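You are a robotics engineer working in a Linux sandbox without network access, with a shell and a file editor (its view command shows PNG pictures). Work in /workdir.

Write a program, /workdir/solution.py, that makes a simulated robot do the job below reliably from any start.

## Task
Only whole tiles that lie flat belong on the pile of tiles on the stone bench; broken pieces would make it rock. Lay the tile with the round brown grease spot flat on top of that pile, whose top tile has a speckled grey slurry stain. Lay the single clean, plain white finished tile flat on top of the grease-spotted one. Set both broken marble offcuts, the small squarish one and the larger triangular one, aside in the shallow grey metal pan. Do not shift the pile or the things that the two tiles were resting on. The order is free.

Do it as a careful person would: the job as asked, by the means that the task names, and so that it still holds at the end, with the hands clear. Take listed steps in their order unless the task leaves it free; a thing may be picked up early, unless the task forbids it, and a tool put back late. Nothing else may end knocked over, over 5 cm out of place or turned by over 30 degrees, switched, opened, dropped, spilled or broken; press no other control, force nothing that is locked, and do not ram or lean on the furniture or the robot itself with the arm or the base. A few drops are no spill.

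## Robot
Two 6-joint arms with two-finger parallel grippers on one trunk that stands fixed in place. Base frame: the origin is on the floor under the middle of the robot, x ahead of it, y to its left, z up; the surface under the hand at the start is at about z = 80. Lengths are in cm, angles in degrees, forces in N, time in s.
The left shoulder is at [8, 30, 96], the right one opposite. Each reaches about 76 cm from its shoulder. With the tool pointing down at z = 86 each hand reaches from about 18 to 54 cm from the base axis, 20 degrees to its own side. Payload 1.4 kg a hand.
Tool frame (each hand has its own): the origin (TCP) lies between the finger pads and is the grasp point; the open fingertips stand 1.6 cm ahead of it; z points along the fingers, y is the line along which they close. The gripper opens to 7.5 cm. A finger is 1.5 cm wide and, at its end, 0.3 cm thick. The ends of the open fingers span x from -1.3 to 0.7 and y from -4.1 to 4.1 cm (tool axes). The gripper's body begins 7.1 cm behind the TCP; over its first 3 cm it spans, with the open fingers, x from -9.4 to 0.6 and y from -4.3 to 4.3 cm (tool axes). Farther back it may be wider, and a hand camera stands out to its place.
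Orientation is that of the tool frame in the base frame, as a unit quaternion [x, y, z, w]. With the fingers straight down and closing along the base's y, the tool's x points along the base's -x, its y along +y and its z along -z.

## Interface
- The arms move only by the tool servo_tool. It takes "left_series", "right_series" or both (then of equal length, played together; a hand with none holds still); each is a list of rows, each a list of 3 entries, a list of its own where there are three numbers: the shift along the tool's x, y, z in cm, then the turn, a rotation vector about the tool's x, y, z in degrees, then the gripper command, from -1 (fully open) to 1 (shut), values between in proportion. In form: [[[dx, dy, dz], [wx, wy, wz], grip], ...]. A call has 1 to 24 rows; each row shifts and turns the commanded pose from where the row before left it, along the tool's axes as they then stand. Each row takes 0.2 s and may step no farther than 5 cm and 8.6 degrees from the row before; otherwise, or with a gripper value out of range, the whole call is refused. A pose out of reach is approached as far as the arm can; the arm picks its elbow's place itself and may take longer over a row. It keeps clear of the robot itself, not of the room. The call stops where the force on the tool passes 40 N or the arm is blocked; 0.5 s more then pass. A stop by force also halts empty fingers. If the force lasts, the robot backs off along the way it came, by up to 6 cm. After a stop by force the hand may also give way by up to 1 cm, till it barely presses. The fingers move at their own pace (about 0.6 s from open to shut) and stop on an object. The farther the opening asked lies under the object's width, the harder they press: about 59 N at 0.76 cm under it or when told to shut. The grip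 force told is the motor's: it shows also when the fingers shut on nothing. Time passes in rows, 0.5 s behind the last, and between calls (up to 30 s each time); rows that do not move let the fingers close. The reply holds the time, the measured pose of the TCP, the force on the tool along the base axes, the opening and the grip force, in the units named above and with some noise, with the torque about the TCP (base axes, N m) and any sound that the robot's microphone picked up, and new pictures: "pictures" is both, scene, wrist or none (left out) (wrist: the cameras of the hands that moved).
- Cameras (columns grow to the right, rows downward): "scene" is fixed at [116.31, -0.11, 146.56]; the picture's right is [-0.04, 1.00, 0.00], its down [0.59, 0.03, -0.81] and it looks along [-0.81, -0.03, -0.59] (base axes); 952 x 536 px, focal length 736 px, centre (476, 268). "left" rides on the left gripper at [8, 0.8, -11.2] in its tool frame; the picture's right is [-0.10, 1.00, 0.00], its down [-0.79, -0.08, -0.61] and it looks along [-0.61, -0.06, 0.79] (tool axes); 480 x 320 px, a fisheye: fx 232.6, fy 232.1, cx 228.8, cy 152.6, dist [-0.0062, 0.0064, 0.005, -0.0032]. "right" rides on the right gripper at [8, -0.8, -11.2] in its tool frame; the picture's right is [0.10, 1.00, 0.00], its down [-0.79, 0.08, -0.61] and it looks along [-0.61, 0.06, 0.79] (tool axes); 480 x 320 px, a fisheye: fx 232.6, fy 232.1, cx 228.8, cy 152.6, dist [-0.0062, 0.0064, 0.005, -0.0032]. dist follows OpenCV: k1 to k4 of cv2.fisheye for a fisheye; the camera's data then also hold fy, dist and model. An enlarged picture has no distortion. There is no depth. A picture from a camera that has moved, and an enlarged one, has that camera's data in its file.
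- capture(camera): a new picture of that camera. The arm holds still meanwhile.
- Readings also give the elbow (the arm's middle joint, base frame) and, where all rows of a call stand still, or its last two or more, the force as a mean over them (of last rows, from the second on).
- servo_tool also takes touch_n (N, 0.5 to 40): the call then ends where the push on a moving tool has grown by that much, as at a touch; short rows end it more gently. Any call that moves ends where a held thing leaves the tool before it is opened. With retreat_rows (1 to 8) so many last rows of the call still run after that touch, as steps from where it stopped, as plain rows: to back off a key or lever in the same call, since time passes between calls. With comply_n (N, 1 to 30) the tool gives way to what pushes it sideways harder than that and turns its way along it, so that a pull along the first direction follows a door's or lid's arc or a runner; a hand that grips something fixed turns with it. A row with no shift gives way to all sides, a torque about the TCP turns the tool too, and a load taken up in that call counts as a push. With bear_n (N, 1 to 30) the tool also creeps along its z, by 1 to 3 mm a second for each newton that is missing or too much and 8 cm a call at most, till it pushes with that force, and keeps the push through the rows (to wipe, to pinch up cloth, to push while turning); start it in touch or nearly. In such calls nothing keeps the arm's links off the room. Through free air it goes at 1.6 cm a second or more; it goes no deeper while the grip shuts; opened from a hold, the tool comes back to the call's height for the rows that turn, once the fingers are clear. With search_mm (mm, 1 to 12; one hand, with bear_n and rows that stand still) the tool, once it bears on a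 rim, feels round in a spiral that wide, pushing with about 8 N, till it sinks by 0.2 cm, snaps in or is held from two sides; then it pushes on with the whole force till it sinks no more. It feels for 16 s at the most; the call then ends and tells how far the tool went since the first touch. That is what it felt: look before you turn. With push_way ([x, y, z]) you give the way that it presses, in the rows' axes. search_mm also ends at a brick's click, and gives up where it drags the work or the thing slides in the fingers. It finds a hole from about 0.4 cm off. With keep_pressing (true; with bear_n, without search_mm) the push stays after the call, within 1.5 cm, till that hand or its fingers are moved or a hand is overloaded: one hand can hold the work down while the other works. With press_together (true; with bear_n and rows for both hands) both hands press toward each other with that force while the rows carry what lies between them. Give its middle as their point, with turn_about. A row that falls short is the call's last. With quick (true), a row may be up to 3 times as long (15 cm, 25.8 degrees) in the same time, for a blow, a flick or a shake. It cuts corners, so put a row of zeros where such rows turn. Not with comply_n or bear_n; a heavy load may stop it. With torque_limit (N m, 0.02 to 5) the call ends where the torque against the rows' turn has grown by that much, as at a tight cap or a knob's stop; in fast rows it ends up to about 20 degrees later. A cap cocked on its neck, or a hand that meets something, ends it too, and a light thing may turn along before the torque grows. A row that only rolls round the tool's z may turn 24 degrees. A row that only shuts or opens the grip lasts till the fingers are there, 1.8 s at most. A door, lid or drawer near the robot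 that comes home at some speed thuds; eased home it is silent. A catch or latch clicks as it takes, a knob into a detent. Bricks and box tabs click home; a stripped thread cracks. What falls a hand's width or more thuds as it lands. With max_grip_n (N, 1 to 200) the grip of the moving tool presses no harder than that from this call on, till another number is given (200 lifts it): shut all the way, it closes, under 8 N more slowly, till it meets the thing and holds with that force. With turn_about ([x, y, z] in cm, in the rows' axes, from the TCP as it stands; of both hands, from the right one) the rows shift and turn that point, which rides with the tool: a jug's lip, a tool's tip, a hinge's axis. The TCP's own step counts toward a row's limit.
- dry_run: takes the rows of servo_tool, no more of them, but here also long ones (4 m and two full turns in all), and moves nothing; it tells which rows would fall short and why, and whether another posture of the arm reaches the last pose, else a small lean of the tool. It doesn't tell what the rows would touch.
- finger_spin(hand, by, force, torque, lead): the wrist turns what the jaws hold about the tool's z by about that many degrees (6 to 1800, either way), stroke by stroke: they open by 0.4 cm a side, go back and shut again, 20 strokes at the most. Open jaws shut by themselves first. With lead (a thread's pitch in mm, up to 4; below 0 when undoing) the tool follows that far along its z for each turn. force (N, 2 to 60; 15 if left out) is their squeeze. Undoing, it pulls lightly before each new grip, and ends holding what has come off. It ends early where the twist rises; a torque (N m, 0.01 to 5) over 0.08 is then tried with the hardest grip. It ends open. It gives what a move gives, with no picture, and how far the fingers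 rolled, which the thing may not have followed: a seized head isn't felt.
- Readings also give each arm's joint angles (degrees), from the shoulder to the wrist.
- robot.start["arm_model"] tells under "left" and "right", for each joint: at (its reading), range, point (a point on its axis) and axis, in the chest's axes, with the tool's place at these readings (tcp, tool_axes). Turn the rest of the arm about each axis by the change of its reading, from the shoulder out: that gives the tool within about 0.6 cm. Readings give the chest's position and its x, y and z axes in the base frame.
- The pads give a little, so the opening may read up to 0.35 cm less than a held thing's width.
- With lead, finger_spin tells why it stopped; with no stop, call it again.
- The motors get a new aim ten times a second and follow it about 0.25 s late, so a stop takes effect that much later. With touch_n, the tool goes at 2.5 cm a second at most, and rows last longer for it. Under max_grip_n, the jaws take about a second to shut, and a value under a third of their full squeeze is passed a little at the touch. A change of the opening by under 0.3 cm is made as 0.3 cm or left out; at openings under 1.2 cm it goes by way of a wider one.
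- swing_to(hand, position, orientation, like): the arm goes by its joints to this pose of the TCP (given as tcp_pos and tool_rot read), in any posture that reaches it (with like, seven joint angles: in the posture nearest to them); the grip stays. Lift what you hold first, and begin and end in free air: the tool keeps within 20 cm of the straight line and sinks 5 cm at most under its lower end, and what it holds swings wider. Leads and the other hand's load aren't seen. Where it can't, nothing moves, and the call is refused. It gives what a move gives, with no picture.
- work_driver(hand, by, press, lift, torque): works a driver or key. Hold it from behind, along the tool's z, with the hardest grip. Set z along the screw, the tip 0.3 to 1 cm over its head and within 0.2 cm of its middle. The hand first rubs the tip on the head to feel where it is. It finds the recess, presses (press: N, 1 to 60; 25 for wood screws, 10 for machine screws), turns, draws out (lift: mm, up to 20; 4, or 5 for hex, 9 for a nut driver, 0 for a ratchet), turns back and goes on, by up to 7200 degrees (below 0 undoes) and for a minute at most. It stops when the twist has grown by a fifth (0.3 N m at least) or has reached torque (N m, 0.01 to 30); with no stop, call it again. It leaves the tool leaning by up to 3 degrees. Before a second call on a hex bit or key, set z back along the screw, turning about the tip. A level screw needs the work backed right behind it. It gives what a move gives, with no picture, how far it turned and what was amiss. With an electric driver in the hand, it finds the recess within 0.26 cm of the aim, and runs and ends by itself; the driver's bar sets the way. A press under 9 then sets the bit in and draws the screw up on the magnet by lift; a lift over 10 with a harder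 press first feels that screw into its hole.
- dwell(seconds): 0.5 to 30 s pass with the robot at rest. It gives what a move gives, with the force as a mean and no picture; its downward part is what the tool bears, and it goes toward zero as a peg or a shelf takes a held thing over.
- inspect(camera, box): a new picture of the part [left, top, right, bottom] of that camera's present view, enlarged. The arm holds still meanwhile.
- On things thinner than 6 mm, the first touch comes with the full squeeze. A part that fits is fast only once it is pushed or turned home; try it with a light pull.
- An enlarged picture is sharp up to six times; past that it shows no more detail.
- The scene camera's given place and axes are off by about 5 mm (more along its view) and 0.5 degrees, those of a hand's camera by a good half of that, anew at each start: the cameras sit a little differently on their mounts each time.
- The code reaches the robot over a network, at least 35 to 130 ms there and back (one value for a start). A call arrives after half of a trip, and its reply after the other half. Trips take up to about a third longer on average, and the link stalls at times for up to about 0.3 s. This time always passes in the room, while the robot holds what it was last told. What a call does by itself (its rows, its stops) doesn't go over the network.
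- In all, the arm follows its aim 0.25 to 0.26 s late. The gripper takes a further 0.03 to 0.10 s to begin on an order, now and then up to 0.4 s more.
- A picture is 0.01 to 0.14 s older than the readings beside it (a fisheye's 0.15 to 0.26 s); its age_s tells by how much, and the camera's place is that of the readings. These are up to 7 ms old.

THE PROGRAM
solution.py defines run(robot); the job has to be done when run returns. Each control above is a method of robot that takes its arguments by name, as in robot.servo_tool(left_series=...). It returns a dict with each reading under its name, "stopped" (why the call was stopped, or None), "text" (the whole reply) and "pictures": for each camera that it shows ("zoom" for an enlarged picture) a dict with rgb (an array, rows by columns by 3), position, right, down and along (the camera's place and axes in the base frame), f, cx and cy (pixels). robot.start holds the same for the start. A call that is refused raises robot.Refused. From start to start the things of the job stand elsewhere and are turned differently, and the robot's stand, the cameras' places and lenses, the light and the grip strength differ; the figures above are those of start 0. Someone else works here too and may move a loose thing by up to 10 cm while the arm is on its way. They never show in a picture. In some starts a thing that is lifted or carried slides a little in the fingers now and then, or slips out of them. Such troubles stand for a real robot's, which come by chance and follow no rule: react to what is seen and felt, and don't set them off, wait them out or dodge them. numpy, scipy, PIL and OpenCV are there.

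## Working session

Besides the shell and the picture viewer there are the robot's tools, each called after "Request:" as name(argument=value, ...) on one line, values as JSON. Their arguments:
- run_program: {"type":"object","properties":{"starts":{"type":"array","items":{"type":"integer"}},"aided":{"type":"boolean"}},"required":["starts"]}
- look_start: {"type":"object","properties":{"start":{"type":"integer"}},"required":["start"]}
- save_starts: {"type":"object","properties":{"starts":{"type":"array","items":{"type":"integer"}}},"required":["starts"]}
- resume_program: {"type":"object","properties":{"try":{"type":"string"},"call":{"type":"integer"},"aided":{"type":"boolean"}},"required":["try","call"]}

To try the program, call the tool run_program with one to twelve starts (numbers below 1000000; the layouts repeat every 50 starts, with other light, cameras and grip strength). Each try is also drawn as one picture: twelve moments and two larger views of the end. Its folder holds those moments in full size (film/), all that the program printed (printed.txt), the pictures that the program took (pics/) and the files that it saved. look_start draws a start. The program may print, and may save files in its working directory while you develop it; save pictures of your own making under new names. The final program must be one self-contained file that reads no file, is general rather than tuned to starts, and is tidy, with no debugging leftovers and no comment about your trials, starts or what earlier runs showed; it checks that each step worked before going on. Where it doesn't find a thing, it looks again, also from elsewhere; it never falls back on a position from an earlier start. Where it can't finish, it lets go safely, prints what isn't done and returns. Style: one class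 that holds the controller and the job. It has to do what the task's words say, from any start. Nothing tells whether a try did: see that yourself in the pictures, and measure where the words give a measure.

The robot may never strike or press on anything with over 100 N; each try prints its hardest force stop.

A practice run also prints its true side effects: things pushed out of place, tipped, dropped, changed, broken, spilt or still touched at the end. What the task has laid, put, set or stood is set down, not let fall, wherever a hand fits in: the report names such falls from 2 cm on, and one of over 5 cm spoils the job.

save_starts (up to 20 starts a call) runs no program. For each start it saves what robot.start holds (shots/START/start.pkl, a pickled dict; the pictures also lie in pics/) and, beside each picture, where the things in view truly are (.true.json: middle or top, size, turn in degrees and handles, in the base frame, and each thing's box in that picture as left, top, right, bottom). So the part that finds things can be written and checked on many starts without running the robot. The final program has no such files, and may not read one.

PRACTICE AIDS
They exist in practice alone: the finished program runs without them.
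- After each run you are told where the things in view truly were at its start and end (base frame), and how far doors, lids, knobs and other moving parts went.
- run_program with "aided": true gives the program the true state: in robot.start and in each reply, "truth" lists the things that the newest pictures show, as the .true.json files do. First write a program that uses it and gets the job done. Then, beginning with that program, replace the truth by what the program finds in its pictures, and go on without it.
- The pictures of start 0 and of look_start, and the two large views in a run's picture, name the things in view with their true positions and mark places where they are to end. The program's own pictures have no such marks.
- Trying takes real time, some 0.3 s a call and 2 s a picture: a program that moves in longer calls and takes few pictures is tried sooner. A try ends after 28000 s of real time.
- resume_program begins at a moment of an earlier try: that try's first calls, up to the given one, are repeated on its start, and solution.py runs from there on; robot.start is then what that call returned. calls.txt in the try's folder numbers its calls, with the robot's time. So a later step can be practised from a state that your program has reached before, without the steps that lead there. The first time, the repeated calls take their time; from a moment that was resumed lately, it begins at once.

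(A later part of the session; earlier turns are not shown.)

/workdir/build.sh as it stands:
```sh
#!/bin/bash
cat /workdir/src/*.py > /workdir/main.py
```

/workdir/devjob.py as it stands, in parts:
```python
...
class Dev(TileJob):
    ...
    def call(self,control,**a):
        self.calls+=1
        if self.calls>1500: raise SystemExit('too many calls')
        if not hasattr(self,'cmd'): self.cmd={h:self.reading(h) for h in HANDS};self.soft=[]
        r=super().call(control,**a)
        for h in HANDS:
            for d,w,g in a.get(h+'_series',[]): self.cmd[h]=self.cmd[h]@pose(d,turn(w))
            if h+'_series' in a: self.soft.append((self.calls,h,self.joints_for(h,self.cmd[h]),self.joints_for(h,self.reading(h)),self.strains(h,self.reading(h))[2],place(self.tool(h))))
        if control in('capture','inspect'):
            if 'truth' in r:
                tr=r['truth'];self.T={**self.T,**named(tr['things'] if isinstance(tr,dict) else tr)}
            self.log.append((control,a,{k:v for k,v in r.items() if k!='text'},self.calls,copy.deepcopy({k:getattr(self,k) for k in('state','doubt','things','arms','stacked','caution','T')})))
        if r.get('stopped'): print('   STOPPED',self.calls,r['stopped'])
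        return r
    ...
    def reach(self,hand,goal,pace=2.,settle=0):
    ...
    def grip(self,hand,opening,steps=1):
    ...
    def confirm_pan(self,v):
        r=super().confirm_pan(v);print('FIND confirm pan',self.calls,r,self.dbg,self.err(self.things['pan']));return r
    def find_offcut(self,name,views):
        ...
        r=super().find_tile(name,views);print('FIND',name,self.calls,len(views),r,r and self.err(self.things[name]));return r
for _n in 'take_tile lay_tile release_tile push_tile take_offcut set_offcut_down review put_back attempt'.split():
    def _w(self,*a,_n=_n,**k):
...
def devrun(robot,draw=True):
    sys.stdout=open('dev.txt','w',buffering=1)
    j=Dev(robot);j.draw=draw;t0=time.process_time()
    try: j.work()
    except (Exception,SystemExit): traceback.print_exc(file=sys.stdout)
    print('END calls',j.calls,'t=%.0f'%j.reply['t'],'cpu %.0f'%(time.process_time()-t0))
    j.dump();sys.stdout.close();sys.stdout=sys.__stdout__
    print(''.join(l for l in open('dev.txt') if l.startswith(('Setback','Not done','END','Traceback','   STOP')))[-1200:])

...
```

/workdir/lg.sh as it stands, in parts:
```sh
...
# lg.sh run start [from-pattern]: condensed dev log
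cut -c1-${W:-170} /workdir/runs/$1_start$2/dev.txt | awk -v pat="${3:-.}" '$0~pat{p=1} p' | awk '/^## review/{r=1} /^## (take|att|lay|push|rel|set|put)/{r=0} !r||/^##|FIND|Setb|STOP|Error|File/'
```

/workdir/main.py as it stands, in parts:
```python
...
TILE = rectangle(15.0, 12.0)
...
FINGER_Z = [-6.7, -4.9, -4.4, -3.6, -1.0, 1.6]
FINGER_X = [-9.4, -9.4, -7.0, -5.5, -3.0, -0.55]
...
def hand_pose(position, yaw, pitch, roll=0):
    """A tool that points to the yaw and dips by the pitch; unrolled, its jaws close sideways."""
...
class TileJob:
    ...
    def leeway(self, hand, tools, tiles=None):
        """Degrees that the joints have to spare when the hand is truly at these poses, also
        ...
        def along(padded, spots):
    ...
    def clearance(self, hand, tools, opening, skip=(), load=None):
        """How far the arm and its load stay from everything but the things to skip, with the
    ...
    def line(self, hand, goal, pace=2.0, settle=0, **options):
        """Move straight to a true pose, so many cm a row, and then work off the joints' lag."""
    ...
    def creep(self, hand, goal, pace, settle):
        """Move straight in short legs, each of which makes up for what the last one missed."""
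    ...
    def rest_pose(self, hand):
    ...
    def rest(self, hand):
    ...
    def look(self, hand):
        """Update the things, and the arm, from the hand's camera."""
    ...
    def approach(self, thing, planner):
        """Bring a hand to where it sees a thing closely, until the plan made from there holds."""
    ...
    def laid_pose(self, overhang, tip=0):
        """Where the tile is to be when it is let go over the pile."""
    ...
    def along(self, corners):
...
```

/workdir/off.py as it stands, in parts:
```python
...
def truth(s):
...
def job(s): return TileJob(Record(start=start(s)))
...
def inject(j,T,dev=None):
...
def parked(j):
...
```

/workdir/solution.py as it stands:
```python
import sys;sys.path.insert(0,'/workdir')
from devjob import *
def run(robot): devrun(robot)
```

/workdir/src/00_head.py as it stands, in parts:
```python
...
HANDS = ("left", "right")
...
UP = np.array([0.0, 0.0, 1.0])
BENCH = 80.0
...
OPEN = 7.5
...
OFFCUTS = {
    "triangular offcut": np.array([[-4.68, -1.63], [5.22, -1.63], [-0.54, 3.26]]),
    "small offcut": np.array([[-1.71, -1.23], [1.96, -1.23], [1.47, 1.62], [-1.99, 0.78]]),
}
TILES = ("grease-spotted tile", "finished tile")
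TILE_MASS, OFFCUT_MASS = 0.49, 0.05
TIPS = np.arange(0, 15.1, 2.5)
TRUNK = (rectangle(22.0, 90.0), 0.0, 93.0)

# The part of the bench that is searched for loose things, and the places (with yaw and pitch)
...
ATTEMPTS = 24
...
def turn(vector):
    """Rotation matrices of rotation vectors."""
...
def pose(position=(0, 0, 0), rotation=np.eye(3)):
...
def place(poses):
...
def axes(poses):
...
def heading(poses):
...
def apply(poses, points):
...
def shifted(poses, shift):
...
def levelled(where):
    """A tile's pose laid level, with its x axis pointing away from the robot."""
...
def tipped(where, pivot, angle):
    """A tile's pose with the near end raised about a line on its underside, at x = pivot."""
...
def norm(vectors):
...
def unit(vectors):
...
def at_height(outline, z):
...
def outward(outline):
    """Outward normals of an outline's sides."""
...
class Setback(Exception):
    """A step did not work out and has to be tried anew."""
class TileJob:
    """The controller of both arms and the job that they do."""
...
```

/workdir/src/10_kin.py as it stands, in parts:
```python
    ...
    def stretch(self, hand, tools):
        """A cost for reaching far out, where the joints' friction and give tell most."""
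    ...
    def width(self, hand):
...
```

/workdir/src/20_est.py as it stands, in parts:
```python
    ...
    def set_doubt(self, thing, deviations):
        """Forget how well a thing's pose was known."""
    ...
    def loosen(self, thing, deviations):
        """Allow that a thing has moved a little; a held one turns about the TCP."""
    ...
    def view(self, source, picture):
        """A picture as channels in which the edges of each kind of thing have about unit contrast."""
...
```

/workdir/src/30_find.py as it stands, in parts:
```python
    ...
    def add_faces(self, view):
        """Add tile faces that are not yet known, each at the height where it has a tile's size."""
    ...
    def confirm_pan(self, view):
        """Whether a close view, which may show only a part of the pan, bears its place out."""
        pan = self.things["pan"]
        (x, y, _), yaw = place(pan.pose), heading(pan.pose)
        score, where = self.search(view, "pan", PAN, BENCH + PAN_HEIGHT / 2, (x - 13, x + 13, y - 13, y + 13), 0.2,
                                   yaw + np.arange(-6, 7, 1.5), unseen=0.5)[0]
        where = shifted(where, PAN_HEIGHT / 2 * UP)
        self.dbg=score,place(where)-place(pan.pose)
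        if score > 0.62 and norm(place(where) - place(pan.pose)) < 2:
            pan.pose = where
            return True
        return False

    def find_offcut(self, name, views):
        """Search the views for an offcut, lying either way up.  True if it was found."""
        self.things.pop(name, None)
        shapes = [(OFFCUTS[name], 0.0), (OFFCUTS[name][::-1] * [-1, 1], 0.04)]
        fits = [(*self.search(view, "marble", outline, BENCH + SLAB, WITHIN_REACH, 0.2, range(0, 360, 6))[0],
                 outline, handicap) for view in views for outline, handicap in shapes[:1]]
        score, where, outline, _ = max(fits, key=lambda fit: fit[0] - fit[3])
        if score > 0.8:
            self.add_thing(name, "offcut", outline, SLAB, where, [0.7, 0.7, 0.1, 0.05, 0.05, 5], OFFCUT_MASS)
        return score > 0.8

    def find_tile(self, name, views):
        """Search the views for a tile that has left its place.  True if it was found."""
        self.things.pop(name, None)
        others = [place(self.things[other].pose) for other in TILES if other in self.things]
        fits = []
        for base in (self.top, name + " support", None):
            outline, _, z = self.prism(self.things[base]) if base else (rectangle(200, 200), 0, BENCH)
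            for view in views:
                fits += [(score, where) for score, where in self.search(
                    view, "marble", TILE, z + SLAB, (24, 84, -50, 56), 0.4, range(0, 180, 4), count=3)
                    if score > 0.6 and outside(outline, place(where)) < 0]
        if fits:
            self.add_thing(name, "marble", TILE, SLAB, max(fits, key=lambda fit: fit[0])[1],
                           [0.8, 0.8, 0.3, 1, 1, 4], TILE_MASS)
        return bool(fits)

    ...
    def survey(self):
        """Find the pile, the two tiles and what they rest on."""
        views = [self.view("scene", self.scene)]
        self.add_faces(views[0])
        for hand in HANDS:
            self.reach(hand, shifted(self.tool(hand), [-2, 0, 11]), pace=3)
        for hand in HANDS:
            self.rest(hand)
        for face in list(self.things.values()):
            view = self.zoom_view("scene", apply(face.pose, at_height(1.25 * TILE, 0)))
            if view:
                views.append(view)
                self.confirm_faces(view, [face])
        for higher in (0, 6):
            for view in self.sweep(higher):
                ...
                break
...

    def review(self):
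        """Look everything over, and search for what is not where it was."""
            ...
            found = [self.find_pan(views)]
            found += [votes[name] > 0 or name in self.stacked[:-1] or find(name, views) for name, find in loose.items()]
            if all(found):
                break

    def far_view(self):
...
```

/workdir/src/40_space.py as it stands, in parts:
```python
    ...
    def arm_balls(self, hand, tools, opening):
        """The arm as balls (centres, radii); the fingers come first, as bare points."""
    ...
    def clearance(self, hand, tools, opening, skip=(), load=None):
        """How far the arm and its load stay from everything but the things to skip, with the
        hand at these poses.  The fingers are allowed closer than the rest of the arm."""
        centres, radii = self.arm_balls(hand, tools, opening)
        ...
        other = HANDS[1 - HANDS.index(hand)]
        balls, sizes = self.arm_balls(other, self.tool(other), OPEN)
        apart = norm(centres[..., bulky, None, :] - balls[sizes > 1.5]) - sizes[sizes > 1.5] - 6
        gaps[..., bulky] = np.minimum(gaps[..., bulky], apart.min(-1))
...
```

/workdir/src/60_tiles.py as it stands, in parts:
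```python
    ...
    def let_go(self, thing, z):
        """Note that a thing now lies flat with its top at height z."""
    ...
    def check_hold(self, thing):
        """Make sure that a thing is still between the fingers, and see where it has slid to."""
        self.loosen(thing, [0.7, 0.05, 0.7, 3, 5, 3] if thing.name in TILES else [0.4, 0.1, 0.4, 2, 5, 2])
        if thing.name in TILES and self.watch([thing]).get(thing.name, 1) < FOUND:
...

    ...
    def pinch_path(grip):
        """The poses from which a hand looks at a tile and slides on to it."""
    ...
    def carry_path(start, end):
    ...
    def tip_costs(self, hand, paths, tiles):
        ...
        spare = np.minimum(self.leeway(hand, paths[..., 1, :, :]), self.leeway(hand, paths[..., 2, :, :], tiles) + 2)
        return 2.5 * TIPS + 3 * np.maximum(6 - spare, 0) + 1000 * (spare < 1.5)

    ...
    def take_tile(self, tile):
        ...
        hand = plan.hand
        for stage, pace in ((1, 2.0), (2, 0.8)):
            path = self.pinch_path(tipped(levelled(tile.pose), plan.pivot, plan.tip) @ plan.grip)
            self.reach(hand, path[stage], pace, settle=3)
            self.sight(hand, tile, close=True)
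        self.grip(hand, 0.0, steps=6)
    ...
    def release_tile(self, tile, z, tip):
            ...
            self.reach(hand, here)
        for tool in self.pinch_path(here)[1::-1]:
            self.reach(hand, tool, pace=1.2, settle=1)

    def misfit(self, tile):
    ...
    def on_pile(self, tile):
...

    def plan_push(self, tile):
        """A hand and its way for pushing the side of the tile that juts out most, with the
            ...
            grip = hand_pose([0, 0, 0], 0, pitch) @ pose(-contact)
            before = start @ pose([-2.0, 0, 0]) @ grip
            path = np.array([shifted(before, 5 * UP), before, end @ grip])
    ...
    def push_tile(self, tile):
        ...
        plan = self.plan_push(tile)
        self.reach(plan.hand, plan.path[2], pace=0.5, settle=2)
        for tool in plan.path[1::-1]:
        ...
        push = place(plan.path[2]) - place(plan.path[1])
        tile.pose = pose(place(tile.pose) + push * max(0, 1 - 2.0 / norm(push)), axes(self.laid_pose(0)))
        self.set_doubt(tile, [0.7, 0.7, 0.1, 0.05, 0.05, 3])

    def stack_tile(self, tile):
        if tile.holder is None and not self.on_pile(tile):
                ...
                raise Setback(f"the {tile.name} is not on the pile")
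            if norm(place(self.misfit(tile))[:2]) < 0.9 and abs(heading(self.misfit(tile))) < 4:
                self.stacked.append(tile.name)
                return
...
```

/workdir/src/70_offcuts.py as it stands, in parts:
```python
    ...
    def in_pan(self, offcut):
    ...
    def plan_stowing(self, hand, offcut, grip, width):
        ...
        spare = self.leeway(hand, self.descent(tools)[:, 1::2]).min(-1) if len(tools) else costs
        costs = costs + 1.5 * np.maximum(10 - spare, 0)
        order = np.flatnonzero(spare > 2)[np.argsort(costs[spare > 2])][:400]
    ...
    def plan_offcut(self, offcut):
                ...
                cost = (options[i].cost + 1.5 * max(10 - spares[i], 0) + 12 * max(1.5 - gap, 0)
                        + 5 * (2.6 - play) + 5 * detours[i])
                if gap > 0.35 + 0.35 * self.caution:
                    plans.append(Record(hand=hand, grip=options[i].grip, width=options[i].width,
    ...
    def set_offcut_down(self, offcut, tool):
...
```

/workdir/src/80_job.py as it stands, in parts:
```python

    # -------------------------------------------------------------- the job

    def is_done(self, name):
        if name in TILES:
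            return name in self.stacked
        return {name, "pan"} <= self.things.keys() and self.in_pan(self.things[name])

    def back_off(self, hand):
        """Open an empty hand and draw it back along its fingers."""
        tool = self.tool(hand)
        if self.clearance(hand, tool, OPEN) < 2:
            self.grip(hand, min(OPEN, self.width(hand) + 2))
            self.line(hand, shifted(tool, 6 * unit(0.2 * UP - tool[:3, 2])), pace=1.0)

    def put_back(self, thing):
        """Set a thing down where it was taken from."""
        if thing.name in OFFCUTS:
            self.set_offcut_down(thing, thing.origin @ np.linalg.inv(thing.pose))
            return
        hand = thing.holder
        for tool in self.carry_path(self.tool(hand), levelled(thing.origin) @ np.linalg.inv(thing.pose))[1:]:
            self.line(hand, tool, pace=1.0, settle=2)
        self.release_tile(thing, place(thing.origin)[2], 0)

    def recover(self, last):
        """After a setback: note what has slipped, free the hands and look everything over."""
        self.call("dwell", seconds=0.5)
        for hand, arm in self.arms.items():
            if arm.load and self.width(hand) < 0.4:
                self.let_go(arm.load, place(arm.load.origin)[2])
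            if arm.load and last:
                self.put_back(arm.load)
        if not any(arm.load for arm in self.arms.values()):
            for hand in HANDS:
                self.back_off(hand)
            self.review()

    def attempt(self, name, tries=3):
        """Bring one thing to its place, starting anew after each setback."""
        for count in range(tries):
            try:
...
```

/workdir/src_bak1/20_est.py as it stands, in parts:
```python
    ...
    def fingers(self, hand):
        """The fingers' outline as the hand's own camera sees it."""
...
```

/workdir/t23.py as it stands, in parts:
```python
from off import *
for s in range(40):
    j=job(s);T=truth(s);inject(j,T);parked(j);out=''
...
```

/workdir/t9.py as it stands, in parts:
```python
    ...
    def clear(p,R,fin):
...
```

```bash
cd /workdir && cat > ed.py <<'E'
def sub(f,a,b):
    p='/workdir/src/'+f;s=open(p).read()
    if s.count(a)!=1: print('!! FAILED',f,s.count(a),repr(a[:70]));return
    open(p,'w').write(s.replace(a,b))
E
python - <<'E'
from ed import sub
sub('60_tiles.py','''        """Make sure that a thing is still between the fingers, and see where it has slid to."""
        self.loosen(''','''        """Make sure that a thing is still between the fingers, shut them again if they have
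        gone slack, and see where it has slid to."""
        for _ in range(4):
            if self.reply[thing.holder + "_grip_force"] < 25:
                self.grip(thing.holder, 0.0)
        self.loosen(''')
sub('60_tiles.py','''        return 2.5 * TIPS + 3 * np.maximum(6 - spare, 0) + 1000 * (spare < 1.5)''','''        return (2.5 * TIPS + self.stretch(hand, paths[..., 2, :, :])
                + 3 * np.maximum(6 - spare, 0) + 1000 * (spare < 1.5))''')
sub('60_tiles.py','''        for stage, pace in ((1, 2.0), (2, 0.8)):
            path = self.pinch_path(tipped(levelled(tile.pose), plan.pivot, plan.tip) @ plan.grip)
            self.reach(hand, path[stage], pace, settle=3)
''','''        for stage, move, pace in ((1, self.reach, 2.0), (2, self.creep, 0.8)):
            path = self.pinch_path(tipped(levelled(tile.pose), plan.pivot, plan.tip) @ plan.grip)
            move(hand, path[stage], pace, settle=2)
''')
sub('60_tiles.py','''        for tool in self.pinch_path(here)[1::-1]:
            self.reach(hand, tool, pace=1.2, settle=1)
''','''        self.creep(hand, self.pinch_path(here)[1], pace=1.2, settle=1)
        self.reach(hand, self.pinch_path(here)[0], pace=1.2)
''')
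sub('60_tiles.py','start @ pose([-2.0, 0, 0]) @ grip','start @ pose([-RUN_UP, 0, 0]) @ grip')
sub('60_tiles.py','1 - 2.0 / norm(push)','1 - RUN_UP / norm(push)')
sub('00_head.py','TIPS = np.arange(0, 15.1, 2.5)\n','TIPS = np.arange(0, 15.1, 2.5)\nRUN_UP = 2.5\n')
sub('60_tiles.py','self.reach(plan.hand, plan.path[2], pace=0.5, settle=2)','self.creep(plan.hand, plan.path[2], pace=0.5, settle=1)')
sub('60_tiles.py','''            if norm(place(self.misfit(tile))[:2]) < 0.9 and abs(heading(self.misfit(tile))) < 4:
''','''            if self.is_flush(tile):
''')
sub('60_tiles.py','''    def plan_push(self, tile):''','''    def is_flush(self, tile, tolerance=0.9):
        misfit = self.misfit(tile)
        return (self.on_pile(tile) and norm(place(misfit)[:2]) < tolerance
                and abs(heading(misfit)) < 4.5 * tolerance)

    def plan_push(self, tile):''')
sub('70_offcuts.py','''                        + 5 * (2.6 - play) + 5 * detours[i])
                if gap > 0.35 + 0.35 * self.caution:''','''                        + 5 * (2.6 - play) + 5 * detours[i] + self.stretch(hand, paths[i, -1]))
                if gap > (0.35 if self.setbacks[offcut.name] else 0.7):''')
sub('70_offcuts.py','costs = costs + 1.5 * np.maximum(10 - spare, 0)','costs = costs + 1.5 * np.maximum(10 - spare, 0) + self.stretch(hand, tools)')
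sub('30_find.py','''        self.dbg=score,place(where)-place(pan.pose)
''','')
sub('30_find.py','''        others = [place(self.things[other].pose) for other in TILES if other in self.things]
''','')
sub('30_find.py','[0.7, 0.7, 0.1, 0.05, 0.05, 5], OFFCUT_MASS','[0.9, 0.9, 0.1, 0.05, 0.05, 5], OFFCUT_MASS')
sub('30_find.py','''        views = [self.view("scene", self.scene)]
        self.add_faces(views[0])
        for hand in HANDS:
            self.reach(hand, shifted(self.tool(hand), [-2, 0, 11]), pace=3)
''','''        self.things, views = {}, [self.view("scene", self.scene)]
        self.add_faces(views[0])
        for hand in HANDS:
            tool = self.tool(hand)
            self.reach(hand, shifted(tool, [-2, 0, BENCH + 19.5 - place(tool)[2]]), pace=3)
''')
sub('30_find.py','''            found += [votes[name] > 0 or name in self.stacked[:-1] or find(name, views) for name, find in loose.items()]
            if all(found):
                break
''','''            found += [votes[name] > 0 or name in self.stacked or find(name, views) for name, find in loose.items()]
            if all(found):
                break
        if self.stacked:
            top = self.things[self.stacked.pop()]
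            if self.is_flush(top, 1.5) and (votes[top.name] > 0 or top.name == TILES[0]):
                self.stacked.append(top.name)
''')
open('/workdir/src/80_job.py','w').write('''
    # -------------------------------------------------------------- the job

    def is_done(self, name):
        if name in TILES:
            return name in self.stacked
        return {name, "pan"} <= self.things.keys() and self.in_pan(self.things[name])

    def left_to_do(self):
        return [name for name in (*OFFCUTS, *TILES) if not self.is_done(name)]

    def held(self):
        return [arm.load for arm in self.arms.values() if arm.load]

    def next_thing(self):
        """What is in a hand, or else what has given the least trouble and may be done now."""
        if self.held():
            return self.held()[0].name
        ready = [name for name in self.left_to_do() if name != TILES[1] or self.is_done(TILES[0])]
        return min(ready, key=lambda name: self.setbacks[name])

    def bring(self, name):
        """Bring one thing to its place."""
        if not {name, "pan" if name in OFFCUTS else "pile"} <= self.things.keys():
            raise Setback(f"the {name} or its place was not found")
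        (self.stow_offcut if name in OFFCUTS else self.stack_tile)(self.things[name])

    def back_off(self, hand):
        """Open an empty hand that is close to something and draw it back along its fingers."""
        tool = self.tool(hand)
        if self.clearance(hand, tool, OPEN) < 2:
            self.grip(hand, min(OPEN, self.width(hand) + 2))
            self.line(hand, shifted(tool, 6 * unit(0.2 * UP - tool[:3, 2])), pace=1.0)

    def put_back(self, thing):
        """Set a thing down where it was taken from."""
        if thing.name in OFFCUTS:
            self.set_offcut_down(thing, thing.origin @ np.linalg.inv(thing.pose))
            return
        hand = thing.holder
        for tool in self.carry_path(self.tool(hand), levelled(thing.origin) @ np.linalg.inv(thing.pose))[1:]:
            self.line(hand, tool, pace=1.0, settle=2)
        self.release_tile(thing, place(thing.origin)[2], 0)

    def free_hands(self, keep=False):
        """Note what has slipped out, put back what is still held (unless it is to be kept),
        and take the empty hands clear."""
        self.call("dwell", seconds=0.5)
        for thing in self.held():
            if self.width(thing.holder) < 0.4:
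                self.let_go(thing, place(thing.origin)[2])
            elif not keep:
                self.put_back(thing)
        for hand in HANDS:
            if self.arms[hand].load is None:
                self.back_off(hand)

    def recover(self, name):
        """After a setback: go on once more with what is held, or else look everything over."""
        self.setbacks[name] += 1
        self.free_hands(keep=self.setbacks[name] % 2)
        if not self.held():
            self.review()

    def attempt(self, step, *arguments):
        """Run a step.  False after a setback."""
        try:
            step(*arguments)
        except (Setback, self.robot.Refused) as setback:
            print("Setback:", setback)
            return False
        return True

    def work(self):
        """Bring each thing to its place, until a last look finds them all there."""
        if self.attempt(self.survey) or self.attempt(self.survey):
            for _ in range(ATTEMPTS):
                name = self.next_thing()
                if not self.attempt(self.bring, name):
                    self.attempt(self.recover, name)
                elif not self.left_to_do():
                    self.attempt(self.review)
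                if not self.left_to_do():
                    break
        self.attempt(self.free_hands)
        for hand in HANDS:
            self.attempt(self.rest, hand)
        print("Not done: " + ", ".join(self.left_to_do()) if self.left_to_do() else "Done.")


def run(robot):
    TileJob(robot).work()
''')
s=open('devjob.py').read()
s=s.replace("'stacked','caution','T'","'stacked','setbacks','T'").replace(",r,self.dbg,",",r,").replace("put_back attempt'","put_back bring'").replace("'Not done','END'","'Not done','Done','END'")
open('devjob.py','w').write(s)
s=open('lg.sh').read().replace('take|att|','take|bri|');open('lg.sh','w').write(s)
s=open('t23.py').read().replace('for s in range(40):','for s in (0,1,3,4,5,6,16,22):');open('t23.py','w').write(s)
E
./build.sh; timeout 500 python t23.py
```

```text
0  | grea at [ 58. -15.  88.] r tip 5.0/0.0 d 50/59 cost 42 | fini at [56. 28. 94.] l tip 5.0/0.0 d 45/52 cost 28
1  | grea at [ 64. -10.  88.] r tip 0.0/0.0 d 57/66 cost 36 | fini at [61. 32. 94.] l tip 2.5/0.0 d 49/54 cost 22
3  | grea at [ 54. -15.  88.] r tip 7.5/0.0 d 46/55 cost 46 | fini at [51. 28. 94.] r tip 0.0/2.5 d 67/49 cost 32
4  | grea at [ 54. -10.  88.] r tip 2.5/0.0 d 48/59 cost 41 | fini at [51. 32. 94.] r tip 0.0/2.5 d 70/53 cost 32
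5  | grea at [ 58. -10.  88.] r tip 0.0/0.0 d 52/62 cost 38 | fini at [56. 32. 94.] r tip 0.0/0.0 d 73/56 cost 30
6  | grea at [ 58. -20.  88.] l tip 0.0/5.0 d 65/50 cost 46 | fini at [56. 22. 94.] l tip 2.5/0.0 d 45/55 cost 24
16  | grea at [ 64. -20.  88.] r tip 0.0/0.0 d 53/60 cost 37 | fini at [61. 22. 94.] l tip 0.0/0.0 d 49/55 cost 17
22  | grea at [ 64. -15.  88.] r tip 0.0/0.0 d 55/63 cost 34 | fini at [61. 28. 94.] l tip 0.0/0.0 d 49/52 cost 21
```

```bash
cd /workdir && cp solution.py devsol.py && cp main.py solution.py && python -c "import solution" && python -m pyflakes solution.py 2>&1 | head
```

```text
python3.13: No module named pyflakes
```

Request:
run_program(starts=[1])

```text
start 1: the program ran to its end; ended at 355 s after 306 calls; force stops 0; side effects: none; picture: runs/011_start1/film.png
truly, at the start (base frame, cm): grease-spotted tile middle [63.5, -10.2, 87.5], turned 90.0 degrees; slurry-stained tile middle [64.0, 10.0, 90.5], turned 90.0 degrees; finished tile middle [61.4, 32.5, 93.0], turned 90.0 degrees; marble offcut middle [50.1, 19.8, 80.5], turned -63.0 degrees; settling pan middle [47.0, -4.0, 81.1], turned 180.0 degrees; marble offcut middle [48.0, -19.4, 80.5], turned -163.0 degrees; spare polishing wheel middle [61.5, 32.9, 86.2], turned 90.0 degrees; drying rack middle [64.0, -15.0, 83.5], turned 90.0 degrees; raw tile middle [64.0, 10.0, 88.5], turned 90.0 degrees; raw tile middle [64.0, 10.0, 89.5], turned 90.0 degrees; raw tile middle [64.0, 10.0, 87.5], turned 90.0 degrees; raw tile middle [64.0, 10.0, 84.5], turned 90.0 degrees; raw tile middle [64.0, 10.0, 83.5], turned 90.0 degrees; raw tile middle [64.0, 10.0, 82.5], turned 90.0 degrees; raw tile middle [64.0, 10.0, 81.5], turned 90.0 degrees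; raw tile middle [64.0, 10.0, 80.5], turned 90.0 degrees
truly, at the end (base frame, cm): grease-spotted tile middle [63.9, 10.0, 91.4], turned 89.0 degrees; slurry-stained tile middle [64.2, 10.0, 90.5], turned 90.0 degrees; finished tile middle [63.7, 9.9, 92.4], turned 89.0 degrees; marble offcut middle [50.4, -7.3, 80.9], turned -136.0 degrees; settling pan middle [47.0, -4.0, 81.1], turned 180.0 degrees; marble offcut middle [46.1, -2.8, 80.9], turned -91.0 degrees; spare polishing wheel middle [61.5, 32.9, 86.3], turned 90.0 degrees
Setback: no way to push the grease-spotted tile into line
Done.
```

```bash
cd /workdir && cp main.py fallback1.py && cp devsol.py solution.py && cat > t24.py <<'E'
from off import *
for s in (1,3,4,6,16,22,0):
  for lvl in (0,1):
    j=job(s);T=truth(s);inject(j,T);parked(j)
    for n in TILES[:lvl]:
        j.things[n].pose=j.laid_pose(0);j.stacked.append(n)
    t=j.things[TILES[lvl]];t.pose=j.laid_pose(3.5)
    out=''
    edge=pose([-7.5,0,0]);st=t.pose@edge;en=j.laid_pose(0)@edge
    for hand in HANDS:
        out+=' '+hand
        for pitch in (44,48,52,56,60,66):
            contact=np.array([np.interp(.7,FINGER_Z,FINGER_X),0,.7]);grip=hand_pose([0,0,0],0,pitch)@pose(-contact)
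            b=st@pose([-RUN_UP,0,0])@grip;path=np.array([shifted(b,5*UP),b,en@grip])
            out+=' %3.0f/%.1f'%(j.leeway(hand,j.along(path)).min(),j.clearance(hand,j.along(path)[:7],OPEN).min())
    print(s,lvl,T['pile']['centre'][:2],out)
print(j.arms['left'].limits)
E
timeout 300 python t24.py
```

```text
1 0 [64.0, 10.0]  left  55/2.4  53/2.5  46/2.5  39/2.5  31/2.4  15/2.4 right -90/2.4 -90/2.5 -90/2.5 -90/2.5 -90/2.4 -90/2.4
1 1 [64.0, 10.0]  left  55/2.4  51/2.5  44/2.5  37/2.5  28/2.4  11/2.4 right -90/2.4 -90/2.5 -90/2.5 -90/2.5 -90/2.4 -90/2.4
3 0 [54.0, 5.0]  left  45/2.4  48/2.5  48/2.5  43/2.5  38/2.4  30/2.4 right  39/2.4  42/2.5  36/2.5  31/2.5  24/2.4  10/2.4
3 1 [54.0, 5.0]  left  45/2.4  48/2.5  46/2.5  41/2.5  35/2.4  28/2.4 right  39/2.4  40/2.5  34/2.5  28/2.5  22/2.4   5/2.4
4 0 [54.0, 10.0]  left  49/2.4  51/2.5  52/2.5  47/2.5  42/2.4  34/2.4 right  32/2.4  25/2.5  16/2.5   5/2.5 -90/2.4 -90/2.4
4 1 [54.0, 10.0]  left  49/2.4  51/2.5  50/2.5  44/2.5  39/2.4  32/2.4 right  30/2.4  22/2.5  13/2.5  -0/2.5 -90/2.4 -90/2.4
6 0 [59.0, 0.0]  left  45/2.4  46/2.5  40/2.5  32/2.5  24/2.4   7/2.4 right  45/2.4  46/2.5  40/2.5  32/2.5  24/2.4   7/2.4
6 1 [59.0, 0.0]  left  45/2.4  44/2.5  38/2.5  30/2.5  21/2.4   2/2.4 right  45/2.4  44/2.5  38/2.5  30/2.5  21/2.4   2/2.4
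16 0 [64.0, 0.0]  left  37/2.4  29/2.5  19/2.5   6/2.5 -90/2.4 -90/2.4 right  37/2.4  29/2.5  19/2.5   7/2.5 -90/2.4 -90/2.4
16 1 [64.0, 0.0]  left  35/2.4  27/2.5  17/2.5   2/2.5 -90/2.4 -90/2.4 right  35/2.4  27/2.5  17/2.5   2/2.5 -90/2.4 -90/2.4
22 0 [64.0, 5.0]  left  49/2.4  43/2.5  35/2.5  27/2.5  16/2.4 -90/2.4 right  17/2.4   4/2.5 -90/2.5 -90/2.5 -90/2.4 -90/2.4
22 1 [64.0, 5.0]  left  48/2.4  41/2.5  33/2.5  24/2.5  13/2.4 -90/2.4 right  15/2.4  -0/2.5 -90/2.5 -90/2.5 -90/2.4 -90/2.4
0 0 [59.0, 5.0]  left  48/2.4  51/2.5  48/2.5  42/2.5  36/2.4  27/2.4 right  37/2.4  30/2.5  21/2.5  10/2.5 -11/2.4 -90/2.4
0 1 [59.0, 5.0]  left  48/2.4  51/2.5  46/2.5  40/2.5  34/2.4  24/2.4 right  35/2.4  28/2.5  19/2.5   7/2.5 -90/2.4 -90/2.4
[[-148.  173.]
 [ -88.  118.]
 [   2.  175.]
 [ -88.   88.]
 [   2.  178.]
 [-118.  118.]]
```

```bash
cd /workdir && python - <<'E'
from ed import sub
sub('40_space.py','''        balls, sizes = self.arm_balls(other, self.tool(other), OPEN)
''','''        balls, sizes = self.arm_balls(other, self.tool(other) if self.arms[other].load else self.rest_pose(other), OPEN)
''')
sub('40_space.py','''        hand at these poses.  The fingers are allowed closer than the rest of the arm."""''','''        hand at these poses and the other one, if empty, at rest.  The fingers are allowed
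        closer than the rest of the arm."""''')
s=open('src/60_tiles.py').read()
a=s.index('    def plan_push(self, tile):');b=s.index('    def stack_tile(self, tile):')
s=s[:a]+'''    def push_path(self, tile, normal, pitch):
        """The poses by which a hand pushes one side of a tile into line with the sloping edges
        of both open fingers: from where it looks, from where it starts, and where it ends."""
        edge = pose([*(normal * TILE[0]), 0], turn(np.degrees(np.arctan2(-normal[1], -normal[0])) * UP))
        grip = hand_pose([0, 0, 0], 0, pitch) @ pose([-np.interp(0.7, FINGER_Z, FINGER_X), 0, -0.7])
        start = levelled(tile.pose) @ edge @ pose([-RUN_UP, 0, 0])
        end = self.laid_pose(0) @ edge @ pose([-0.35, 0, 0])
        end = end @ pose([0, place(np.linalg.inv(end) @ start)[1], 0])
        return np.array([shifted(start, 5 * UP), start, end]) @ grip

    def plan_push(self, tile):
        """A hand and its way for pushing the side of the tile that juts out most."""
        normals, plans = outward(TILE), []
        juts = (apply(self.misfit(tile), at_height(TILE, 0))[:, :2] @ normals.T).max(0) - (TILE * normals).sum(1)
        normal = normals[juts.argmax()]
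        for hand, pitch in product(HANDS, (52, 48, 56, 60, 44, 66)):
            path = self.push_path(tile, normal, pitch)
            spare = self.leeway(hand, self.along(path)).min()
            if spare > 0 and self.clearance(hand, self.along(path)[:7], OPEN).min() > 0.5:
                near = norm(place(self.tool(hand)) - place(path[0])) < 15
                cost = abs(pitch - 52) - min(spare, 12) + self.stretch(hand, path[2]) - 3 * near
                plans.append(Record(hand=hand, normal=normal, pitch=pitch, path=path, opening=OPEN, cost=cost))
        if not plans:
            raise Setback(f"no way to push the {tile.name} into line")
        return min(plans, key=lambda plan: plan.cost)

    def push_tile(self, tile):
        plan = self.approach(tile, self.plan_push)
        self.reach(plan.hand, plan.path[1], settle=2)
        self.look(plan.hand)
        above, start, end = self.push_path(tile, plan.normal, plan.pitch)
        self.creep(plan.hand, end, pace=0.5, settle=1)
        for tool in (start, above):
            self.reach(plan.hand, tool)
        push = place(end) - place(start)
        tile.pose = pose(place(tile.pose) + push * max(0, 1 - RUN_UP / norm(push)), axes(self.laid_pose(0)))
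        self.set_doubt(tile, [0.7, 0.7, 0.1, 0.05, 0.05, 3])

'''+s[b:]
open('src/60_tiles.py','w').write(s)
E
./build.sh && python -c "import devjob"
```

```text
(no output)
```

Request:
run_program(starts=[1,4,5,16,18,19], aided=true)

```text
start 1: the program ran to its end; ended at 378 s after 308 calls; force stops 0; side effects: none; picture: runs/012_start1/film.png
truly, at the start (base frame, cm): grease-spotted tile middle [63.5, -10.2, 87.5], turned 90.0 degrees; slurry-stained tile middle [64.0, 10.0, 90.5], turned 90.0 degrees; finished tile middle [61.4, 32.5, 93.0], turned 90.0 degrees; marble offcut middle [50.1, 19.8, 80.5], turned -63.0 degrees; settling pan middle [47.0, -4.0, 81.1], turned 180.0 degrees; marble offcut middle [48.0, -19.4, 80.5], turned -163.0 degrees; spare polishing wheel middle [61.5, 32.9, 86.2], turned 90.0 degrees; drying rack middle [64.0, -15.0, 83.5], turned 90.0 degrees; raw tile middle [64.0, 10.0, 88.5], turned 90.0 degrees; raw tile middle [64.0, 10.0, 89.5], turned 90.0 degrees; raw tile middle [64.0, 10.0, 87.5], turned 90.0 degrees; raw tile middle [64.0, 10.0, 84.5], turned 90.0 degrees; raw tile middle [64.0, 10.0, 83.5], turned 90.0 degrees; raw tile middle [64.0, 10.0, 82.5], turned 90.0 degrees; raw tile middle [64.0, 10.0, 81.5], turned 90.0 degrees; raw tile middle [64.0, 10.0, 80.5], turned 90.0 degrees
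truly, at the end (base frame, cm): grease-spotted tile middle [63.9, 9.8, 91.4], turned 89.0 degrees; slurry-stained tile middle [64.2, 10.0, 90.4], turned 90.0 degrees; finished tile middle [63.6, 9.6, 92.4], turned 89.0 degrees; marble offcut middle [48.3, -7.7, 80.9], turned -54.0 degrees; settling pan middle [47.0, -4.0, 81.1], turned -180.0 degrees; marble offcut middle [46.1, -2.8, 80.9], turned -90.0 degrees; spare polishing wheel middle [61.5, 32.9, 86.3], turned 90.0 degrees
Setback: the small offcut is not where it was
Done.
END calls 308 t=378 cpu 72

start 4: the program ran to its end; ended at 322 s after 263 calls; force stops 0; side effects: none; picture: runs/012_start4/film.png
truly, at the start (base frame, cm): grease-spotted tile middle [53.5, -10.2, 87.5], turned 90.0 degrees; slurry-stained tile middle [54.0, 10.0, 90.5], turned 90.0 degrees; finished tile middle [51.4, 32.5, 93.0], turned 90.0 degrees; marble offcut middle [34.8, 12.0, 80.5], turned -114.0 degrees; settling pan middle [36.4, -2.6, 81.1], turned -17.0 degrees; marble offcut middle [38.3, -22.3, 80.5], turned -1.0 degrees; spare polishing wheel middle [51.5, 32.9, 86.2], turned 90.0 degrees; drying rack middle [54.0, -15.0, 83.5], turned 90.0 degrees; batch card middle [63.0, -48.0, 80.1], turned -90.0 degrees; raw tile middle [54.0, 10.0, 88.5], turned 90.0 degrees; raw tile middle [54.0, 10.0, 89.5], turned 90.0 degrees; raw tile middle [54.0, 10.0, 87.5], turned 90.0 degrees; raw tile middle [54.0, 10.0, 84.5], turned 90.0 degrees; raw tile middle [54.0, 10.0, 83.5], turned 90.0 degrees; raw tile middle [54.0, 10.0, 82.5], turned 90.0 degrees; raw tile middle [54.0, 10.0, 81.5], turned 90.0 degrees
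truly, at the end (base frame, cm): grease-spotted tile middle [54.1, 10.2, 91.4], turned 90.0 degrees; slurry-stained tile middle [54.2, 10.0, 90.4], turned 90.0 degrees; finished tile middle [53.8, 9.7, 92.4], turned 91.0 degrees; marble offcut middle [35.4, 1.7, 80.9], turned -68.0 degrees; settling pan middle [36.4, -2.6, 81.1], turned -17.0 degrees; marble offcut middle [36.4, -2.5, 80.9], turned 71.0 degrees; spare polishing wheel middle [51.5, 32.9, 86.3], turned 90.0 degrees; batch card middle [63.0, -48.0, 80.1], turned -90.0 degrees; drying rack middle [54.0, -15.0, 83.5], turned 90.0 degrees; rubber stamp middle [64.0, -59.0, 83.9], turned -90.0 degrees; raw tile middle [54.1, 10.0, 89.4], turned 90.0 degrees; raw tile middle [54.1, 10.0, 88.5], turned 90.0 degrees; raw tile middle [54.1, 10.0, 87.5], turned 90.0 degrees; raw tile middle [54.1, 10.0, 84.5], turned 90.0 degrees; raw tile middle [55.6, 10.0, 86.5], turned 90.0 degrees
   STOPPED 124 stopped in row 2 (right hand): the held thing left the tool; the commanded pose is now the measured one
Done.
END calls 263 t=322 cpu 67

start 5: the program ran to its end; ended at 361 s after 291 calls; force stops 0; side effects: none; picture: runs/012_start5/film.png
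truly, at the start (base frame, cm): grease-spotted tile middle [58.5, -10.2, 87.5], turned 90.0 degrees; slurry-stained tile middle [59.0, 10.0, 90.5], turned 90.0 degrees; finished tile middle [56.4, 32.5, 93.0], turned 90.0 degrees; marble offcut middle [41.1, 16.8, 80.5], turned -154.0 degrees; settling pan middle [42.0, -4.0, 81.1], turned 180.0 degrees; marble offcut middle [43.2, -29.8, 80.5], turned 39.0 degrees; spare polishing wheel middle [56.5, 32.9, 86.2], turned 90.0 degrees; drying rack middle [59.0, -15.0, 83.5], turned 90.0 degrees; raw tile middle [59.0, 10.0, 88.5], turned 90.0 degrees; raw tile middle [59.0, 10.0, 89.5], turned 90.0 degrees; raw tile middle [59.0, 10.0, 87.5], turned 90.0 degrees; raw tile middle [59.0, 10.0, 84.5], turned 90.0 degrees; raw tile middle [59.0, 10.0, 83.5], turned 90.0 degrees; raw tile middle [59.0, 10.0, 82.5], turned 90.0 degrees; raw tile middle [59.0, 10.0, 81.5], turned 90.0 degrees; raw tile middle [60.5, 10.0, 86.5], turned 90.0 degrees
truly, at the end (base frame, cm): grease-spotted tile middle [58.7, 9.8, 91.4], turned 89.0 degrees; slurry-stained tile middle [59.1, 10.0, 90.4], turned 90.0 degrees; finished tile middle [58.5, 10.2, 92.4], turned 89.0 degrees; marble offcut middle [39.2, -1.0, 80.9], turned -97.0 degrees; settling pan middle [42.0, -4.0, 81.1], turned -180.0 degrees; marble offcut middle [42.0, -5.6, 80.9], turned 100.0 degrees; spare polishing wheel middle [56.5, 32.9, 86.3], turned 90.0 degrees; batch card middle [68.0, -48.0, 80.1], turned -90.0 degrees
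Setback: the small offcut is not where it was
Done.
END calls 291 t=361 cpu 80

start 16: the program ran to its end; ended at 383 s after 296 calls; force stops 0; side effects: none; picture: runs/012_start16/film.png
truly, at the start (base frame, cm): grease-spotted tile middle [63.5, -20.2, 87.5], turned 90.0 degrees; slurry-stained tile middle [64.0, 0.0, 90.5], turned 90.0 degrees; finished tile middle [61.4, 22.5, 93.0], turned 90.0 degrees; marble offcut middle [45.1, 5.1, 80.5], turned 123.0 degrees; settling pan middle [47.0, -14.0, 81.1], turned 180.0 degrees; marble offcut middle [47.0, -31.7, 80.5], turned 128.0 degrees; spare polishing wheel middle [61.5, 22.9, 86.2], turned 90.0 degrees; drying rack middle [64.0, -25.0, 83.5], turned 90.0 degrees; raw tile middle [64.0, 0.0, 88.5], turned 90.0 degrees; raw tile middle [64.0, 0.0, 89.5], turned 90.0 degrees; raw tile middle [64.0, 0.0, 87.5], turned 90.0 degrees; raw tile middle [64.0, 0.0, 84.5], turned 90.0 degrees; raw tile middle [64.0, 0.0, 83.5], turned 90.0 degrees; raw tile middle [64.0, 0.0, 82.5], turned 90.0 degrees; raw tile middle [64.0, 0.0, 81.5], turned 90.0 degrees; raw tile middle [64.0, 0.0, 80.5], turned 90.0 degrees
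truly, at the end (base frame, cm): grease-spotted tile middle [64.1, 0.2, 91.4], turned 90.0 degrees; slurry-stained tile middle [64.2, 0.0, 90.4], turned 90.0 degrees; finished tile middle [63.7, 0.2, 92.4], turned 90.0 degrees; marble offcut middle [46.6, -11.6, 80.9], turned 136.0 degrees; settling pan middle [47.0, -14.0, 81.1], turned 180.0 degrees; marble offcut middle [46.0, -16.3, 80.9], turned -77.0 degrees; spare polishing wheel middle [61.5, 22.9, 86.3], turned 90.0 degrees; drying rack middle [64.0, -25.0, 83.5], turned 90.0 degrees
   STOPPED 51 stopped in row 1 (right hand): the held thing left the tool; the commanded pose is now the measured one
Setback: the right hand was stopped: stopped in row 1 (right hand): the held thing left the tool; the commanded pose is now the measured one
Done.
END calls 296 t=383 cpu 75

start 18: the program ran to its end; ended at 854 s after 706 calls; force stops 0; side effects: none; picture: runs/012_start18/film.png
truly, at the start (base frame, cm): grease-spotted tile middle [58.5, -20.2, 87.5], turned 90.0 degrees; slurry-stained tile middle [59.0, 0.0, 90.5], turned 90.0 degrees; finished tile middle [56.4, 22.5, 93.0], turned 90.0 degrees; marble offcut middle [51.5, 10.2, 80.5], turned 69.0 degrees; settling pan middle [41.0, -11.1, 81.1], turned -10.0 degrees; marble offcut middle [44.2, -38.4, 80.5], turned -177.0 degrees; drying rack middle [59.0, -25.0, 83.5], turned 90.0 degrees; spare polishing wheel middle [56.5, 22.9, 86.2], turned 90.0 degrees; raw tile middle [59.0, 0.0, 88.5], turned 90.0 degrees; raw tile middle [59.0, 0.0, 89.5], turned 90.0 degrees; raw tile middle [59.0, 0.0, 87.5], turned 90.0 degrees; raw tile middle [59.0, 0.0, 84.5], turned 90.0 degrees; raw tile middle [59.0, 0.0, 83.5],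 turned 90.0 degrees; raw tile middle [59.0, 0.0, 82.5], turned 90.0 degrees; raw tile middle [59.0, 0.0, 81.5], turned 90.0 degrees; raw tile middle [59.0, 0.0, 80.5], turned 90.0 degrees
truly, at the end (base frame, cm): grease-spotted tile middle [59.0, -0.1, 91.4], turned 91.0 degrees; slurry-stained tile middle [59.2, 0.0, 90.4], turned 90.0 degrees; finished tile middle [59.0, -0.1, 92.4], turned 90.0 degrees; marble offcut middle [51.5, 10.2, 80.5], turned 69.0 degrees; settling pan middle [41.0, -11.1, 81.1], turned -10.0 degrees; marble offcut middle [41.2, -11.4, 80.9], turned -105.0 degrees; spare polishing wheel middle [56.5, 22.9, 86.3], turned 90.0 degrees; drying rack middle [59.0, -25.0, 83.5], turned 90.0 degrees
truly, parts that move: green belt button slides from 0 (shut) to 5 (open) mm: -0 at the start, -0 to -0 on the way, -0 at the end; bench scale tare button slides from 0 (shut) to 2 (open) mm: -0 at the start, -0 to -0 on the way, -0 at the end
Setback: no way to take the small offcut to the pan
Setback: no way to take the small offcut to the pan
Setback: no way to take the small offcut to the pan
Setback: no way to take the small offcut to the pan
Setback: no way to take the small offcut to the pan
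Setback: no way to take the small offcut to the pan
Setback: no way to take the small offcut to the pan
Setback: no way to take the small offcut to the pan
Setback: no way to take the small offcut to the pan
Setback: no way to take the small offcut to the pan
Setback: no way to take the small offcut to the pan
Setback: no way to take the small offcut to the pan
Setback: no way to take the small offcut to the pan
Setback: no way to take the small offcut to the pan
Setback: no way to take the small offcut to the pan
Setback: no way to take the small offcut to the pan
Setback: no way to take the small offcut to the pan
Setback: no way to take the small offcut to the pan
Setback: no way to take the small offcut to the pan
Setback: no way to take the small offcut to the pan
Setback: no way to take the small offcut to the pan
Not done: small offcut
END calls 706 t=854 cpu 160

start 19: the program ran to its end; ended at 430 s after 318 calls; force stops 0; side effects: none; picture: runs/012_start19/film.png
truly, at the start (base frame, cm): grease-spotted tile middle [58.5, -10.2, 87.5], turned 90.0 degrees; slurry-stained tile middle [59.0, 10.0, 90.5], turned 90.0 degrees; finished tile middle [56.4, 32.5, 93.0], turned 90.0 degrees; marble offcut middle [38.6, 23.5, 80.5], turned 28.0 degrees; settling pan middle [40.1, 8.4, 81.1], turned 89.0 degrees; marble offcut middle [38.9, -25.0, 80.5], turned 90.0 degrees; drying rack middle [59.0, -15.0, 83.5], turned 90.0 degrees; spare polishing wheel middle [56.5, 32.9, 86.2], turned 90.0 degrees; batch card middle [68.0, -48.0, 80.1], turned -90.0 degrees; raw tile middle [59.0, 10.0, 88.5], turned 90.0 degrees; raw tile middle [59.0, 10.0, 89.5], turned 90.0 degrees; raw tile middle [59.0, 10.0, 87.5], turned 90.0 degrees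; raw tile middle [59.0, 10.0, 84.5], turned 90.0 degrees; raw tile middle [59.0, 10.0, 83.5], turned 90.0 degrees; raw tile middle [59.0, 10.0, 82.5], turned 90.0 degrees; raw tile middle [59.0, 10.0, 81.5], turned 90.0 degrees
truly, at the end (base frame, cm): grease-spotted tile middle [58.8, 9.8, 91.4], turned 90.0 degrees; slurry-stained tile middle [59.2, 10.0, 90.4], turned 90.0 degrees; finished tile middle [58.2, 10.0, 92.4], turned 90.0 degrees; marble offcut middle [44.8, 6.5, 80.9], turned -83.0 degrees; settling pan middle [40.1, 8.4, 81.1], turned 89.0 degrees; marble offcut middle [39.2, 9.7, 80.9], turned 30.0 degrees; spare polishing wheel middle [56.5, 32.9, 86.3], turned 90.0 degrees; batch card middle [68.0, -48.0, 80.1], turned -90.0 degrees; drying rack middle [59.0, -15.0, 83.5], turned 90.0 degrees
   STOPPED 135 stopped in row 6 (right hand): the held thing left the tool; the commanded pose is now the measured one
Setback: the right hand was stopped: stopped in row 6 (right hand): the held thing left the tool; the commanded pose is now the measured one
Done.
END calls 318 t=430 cpu 83
```

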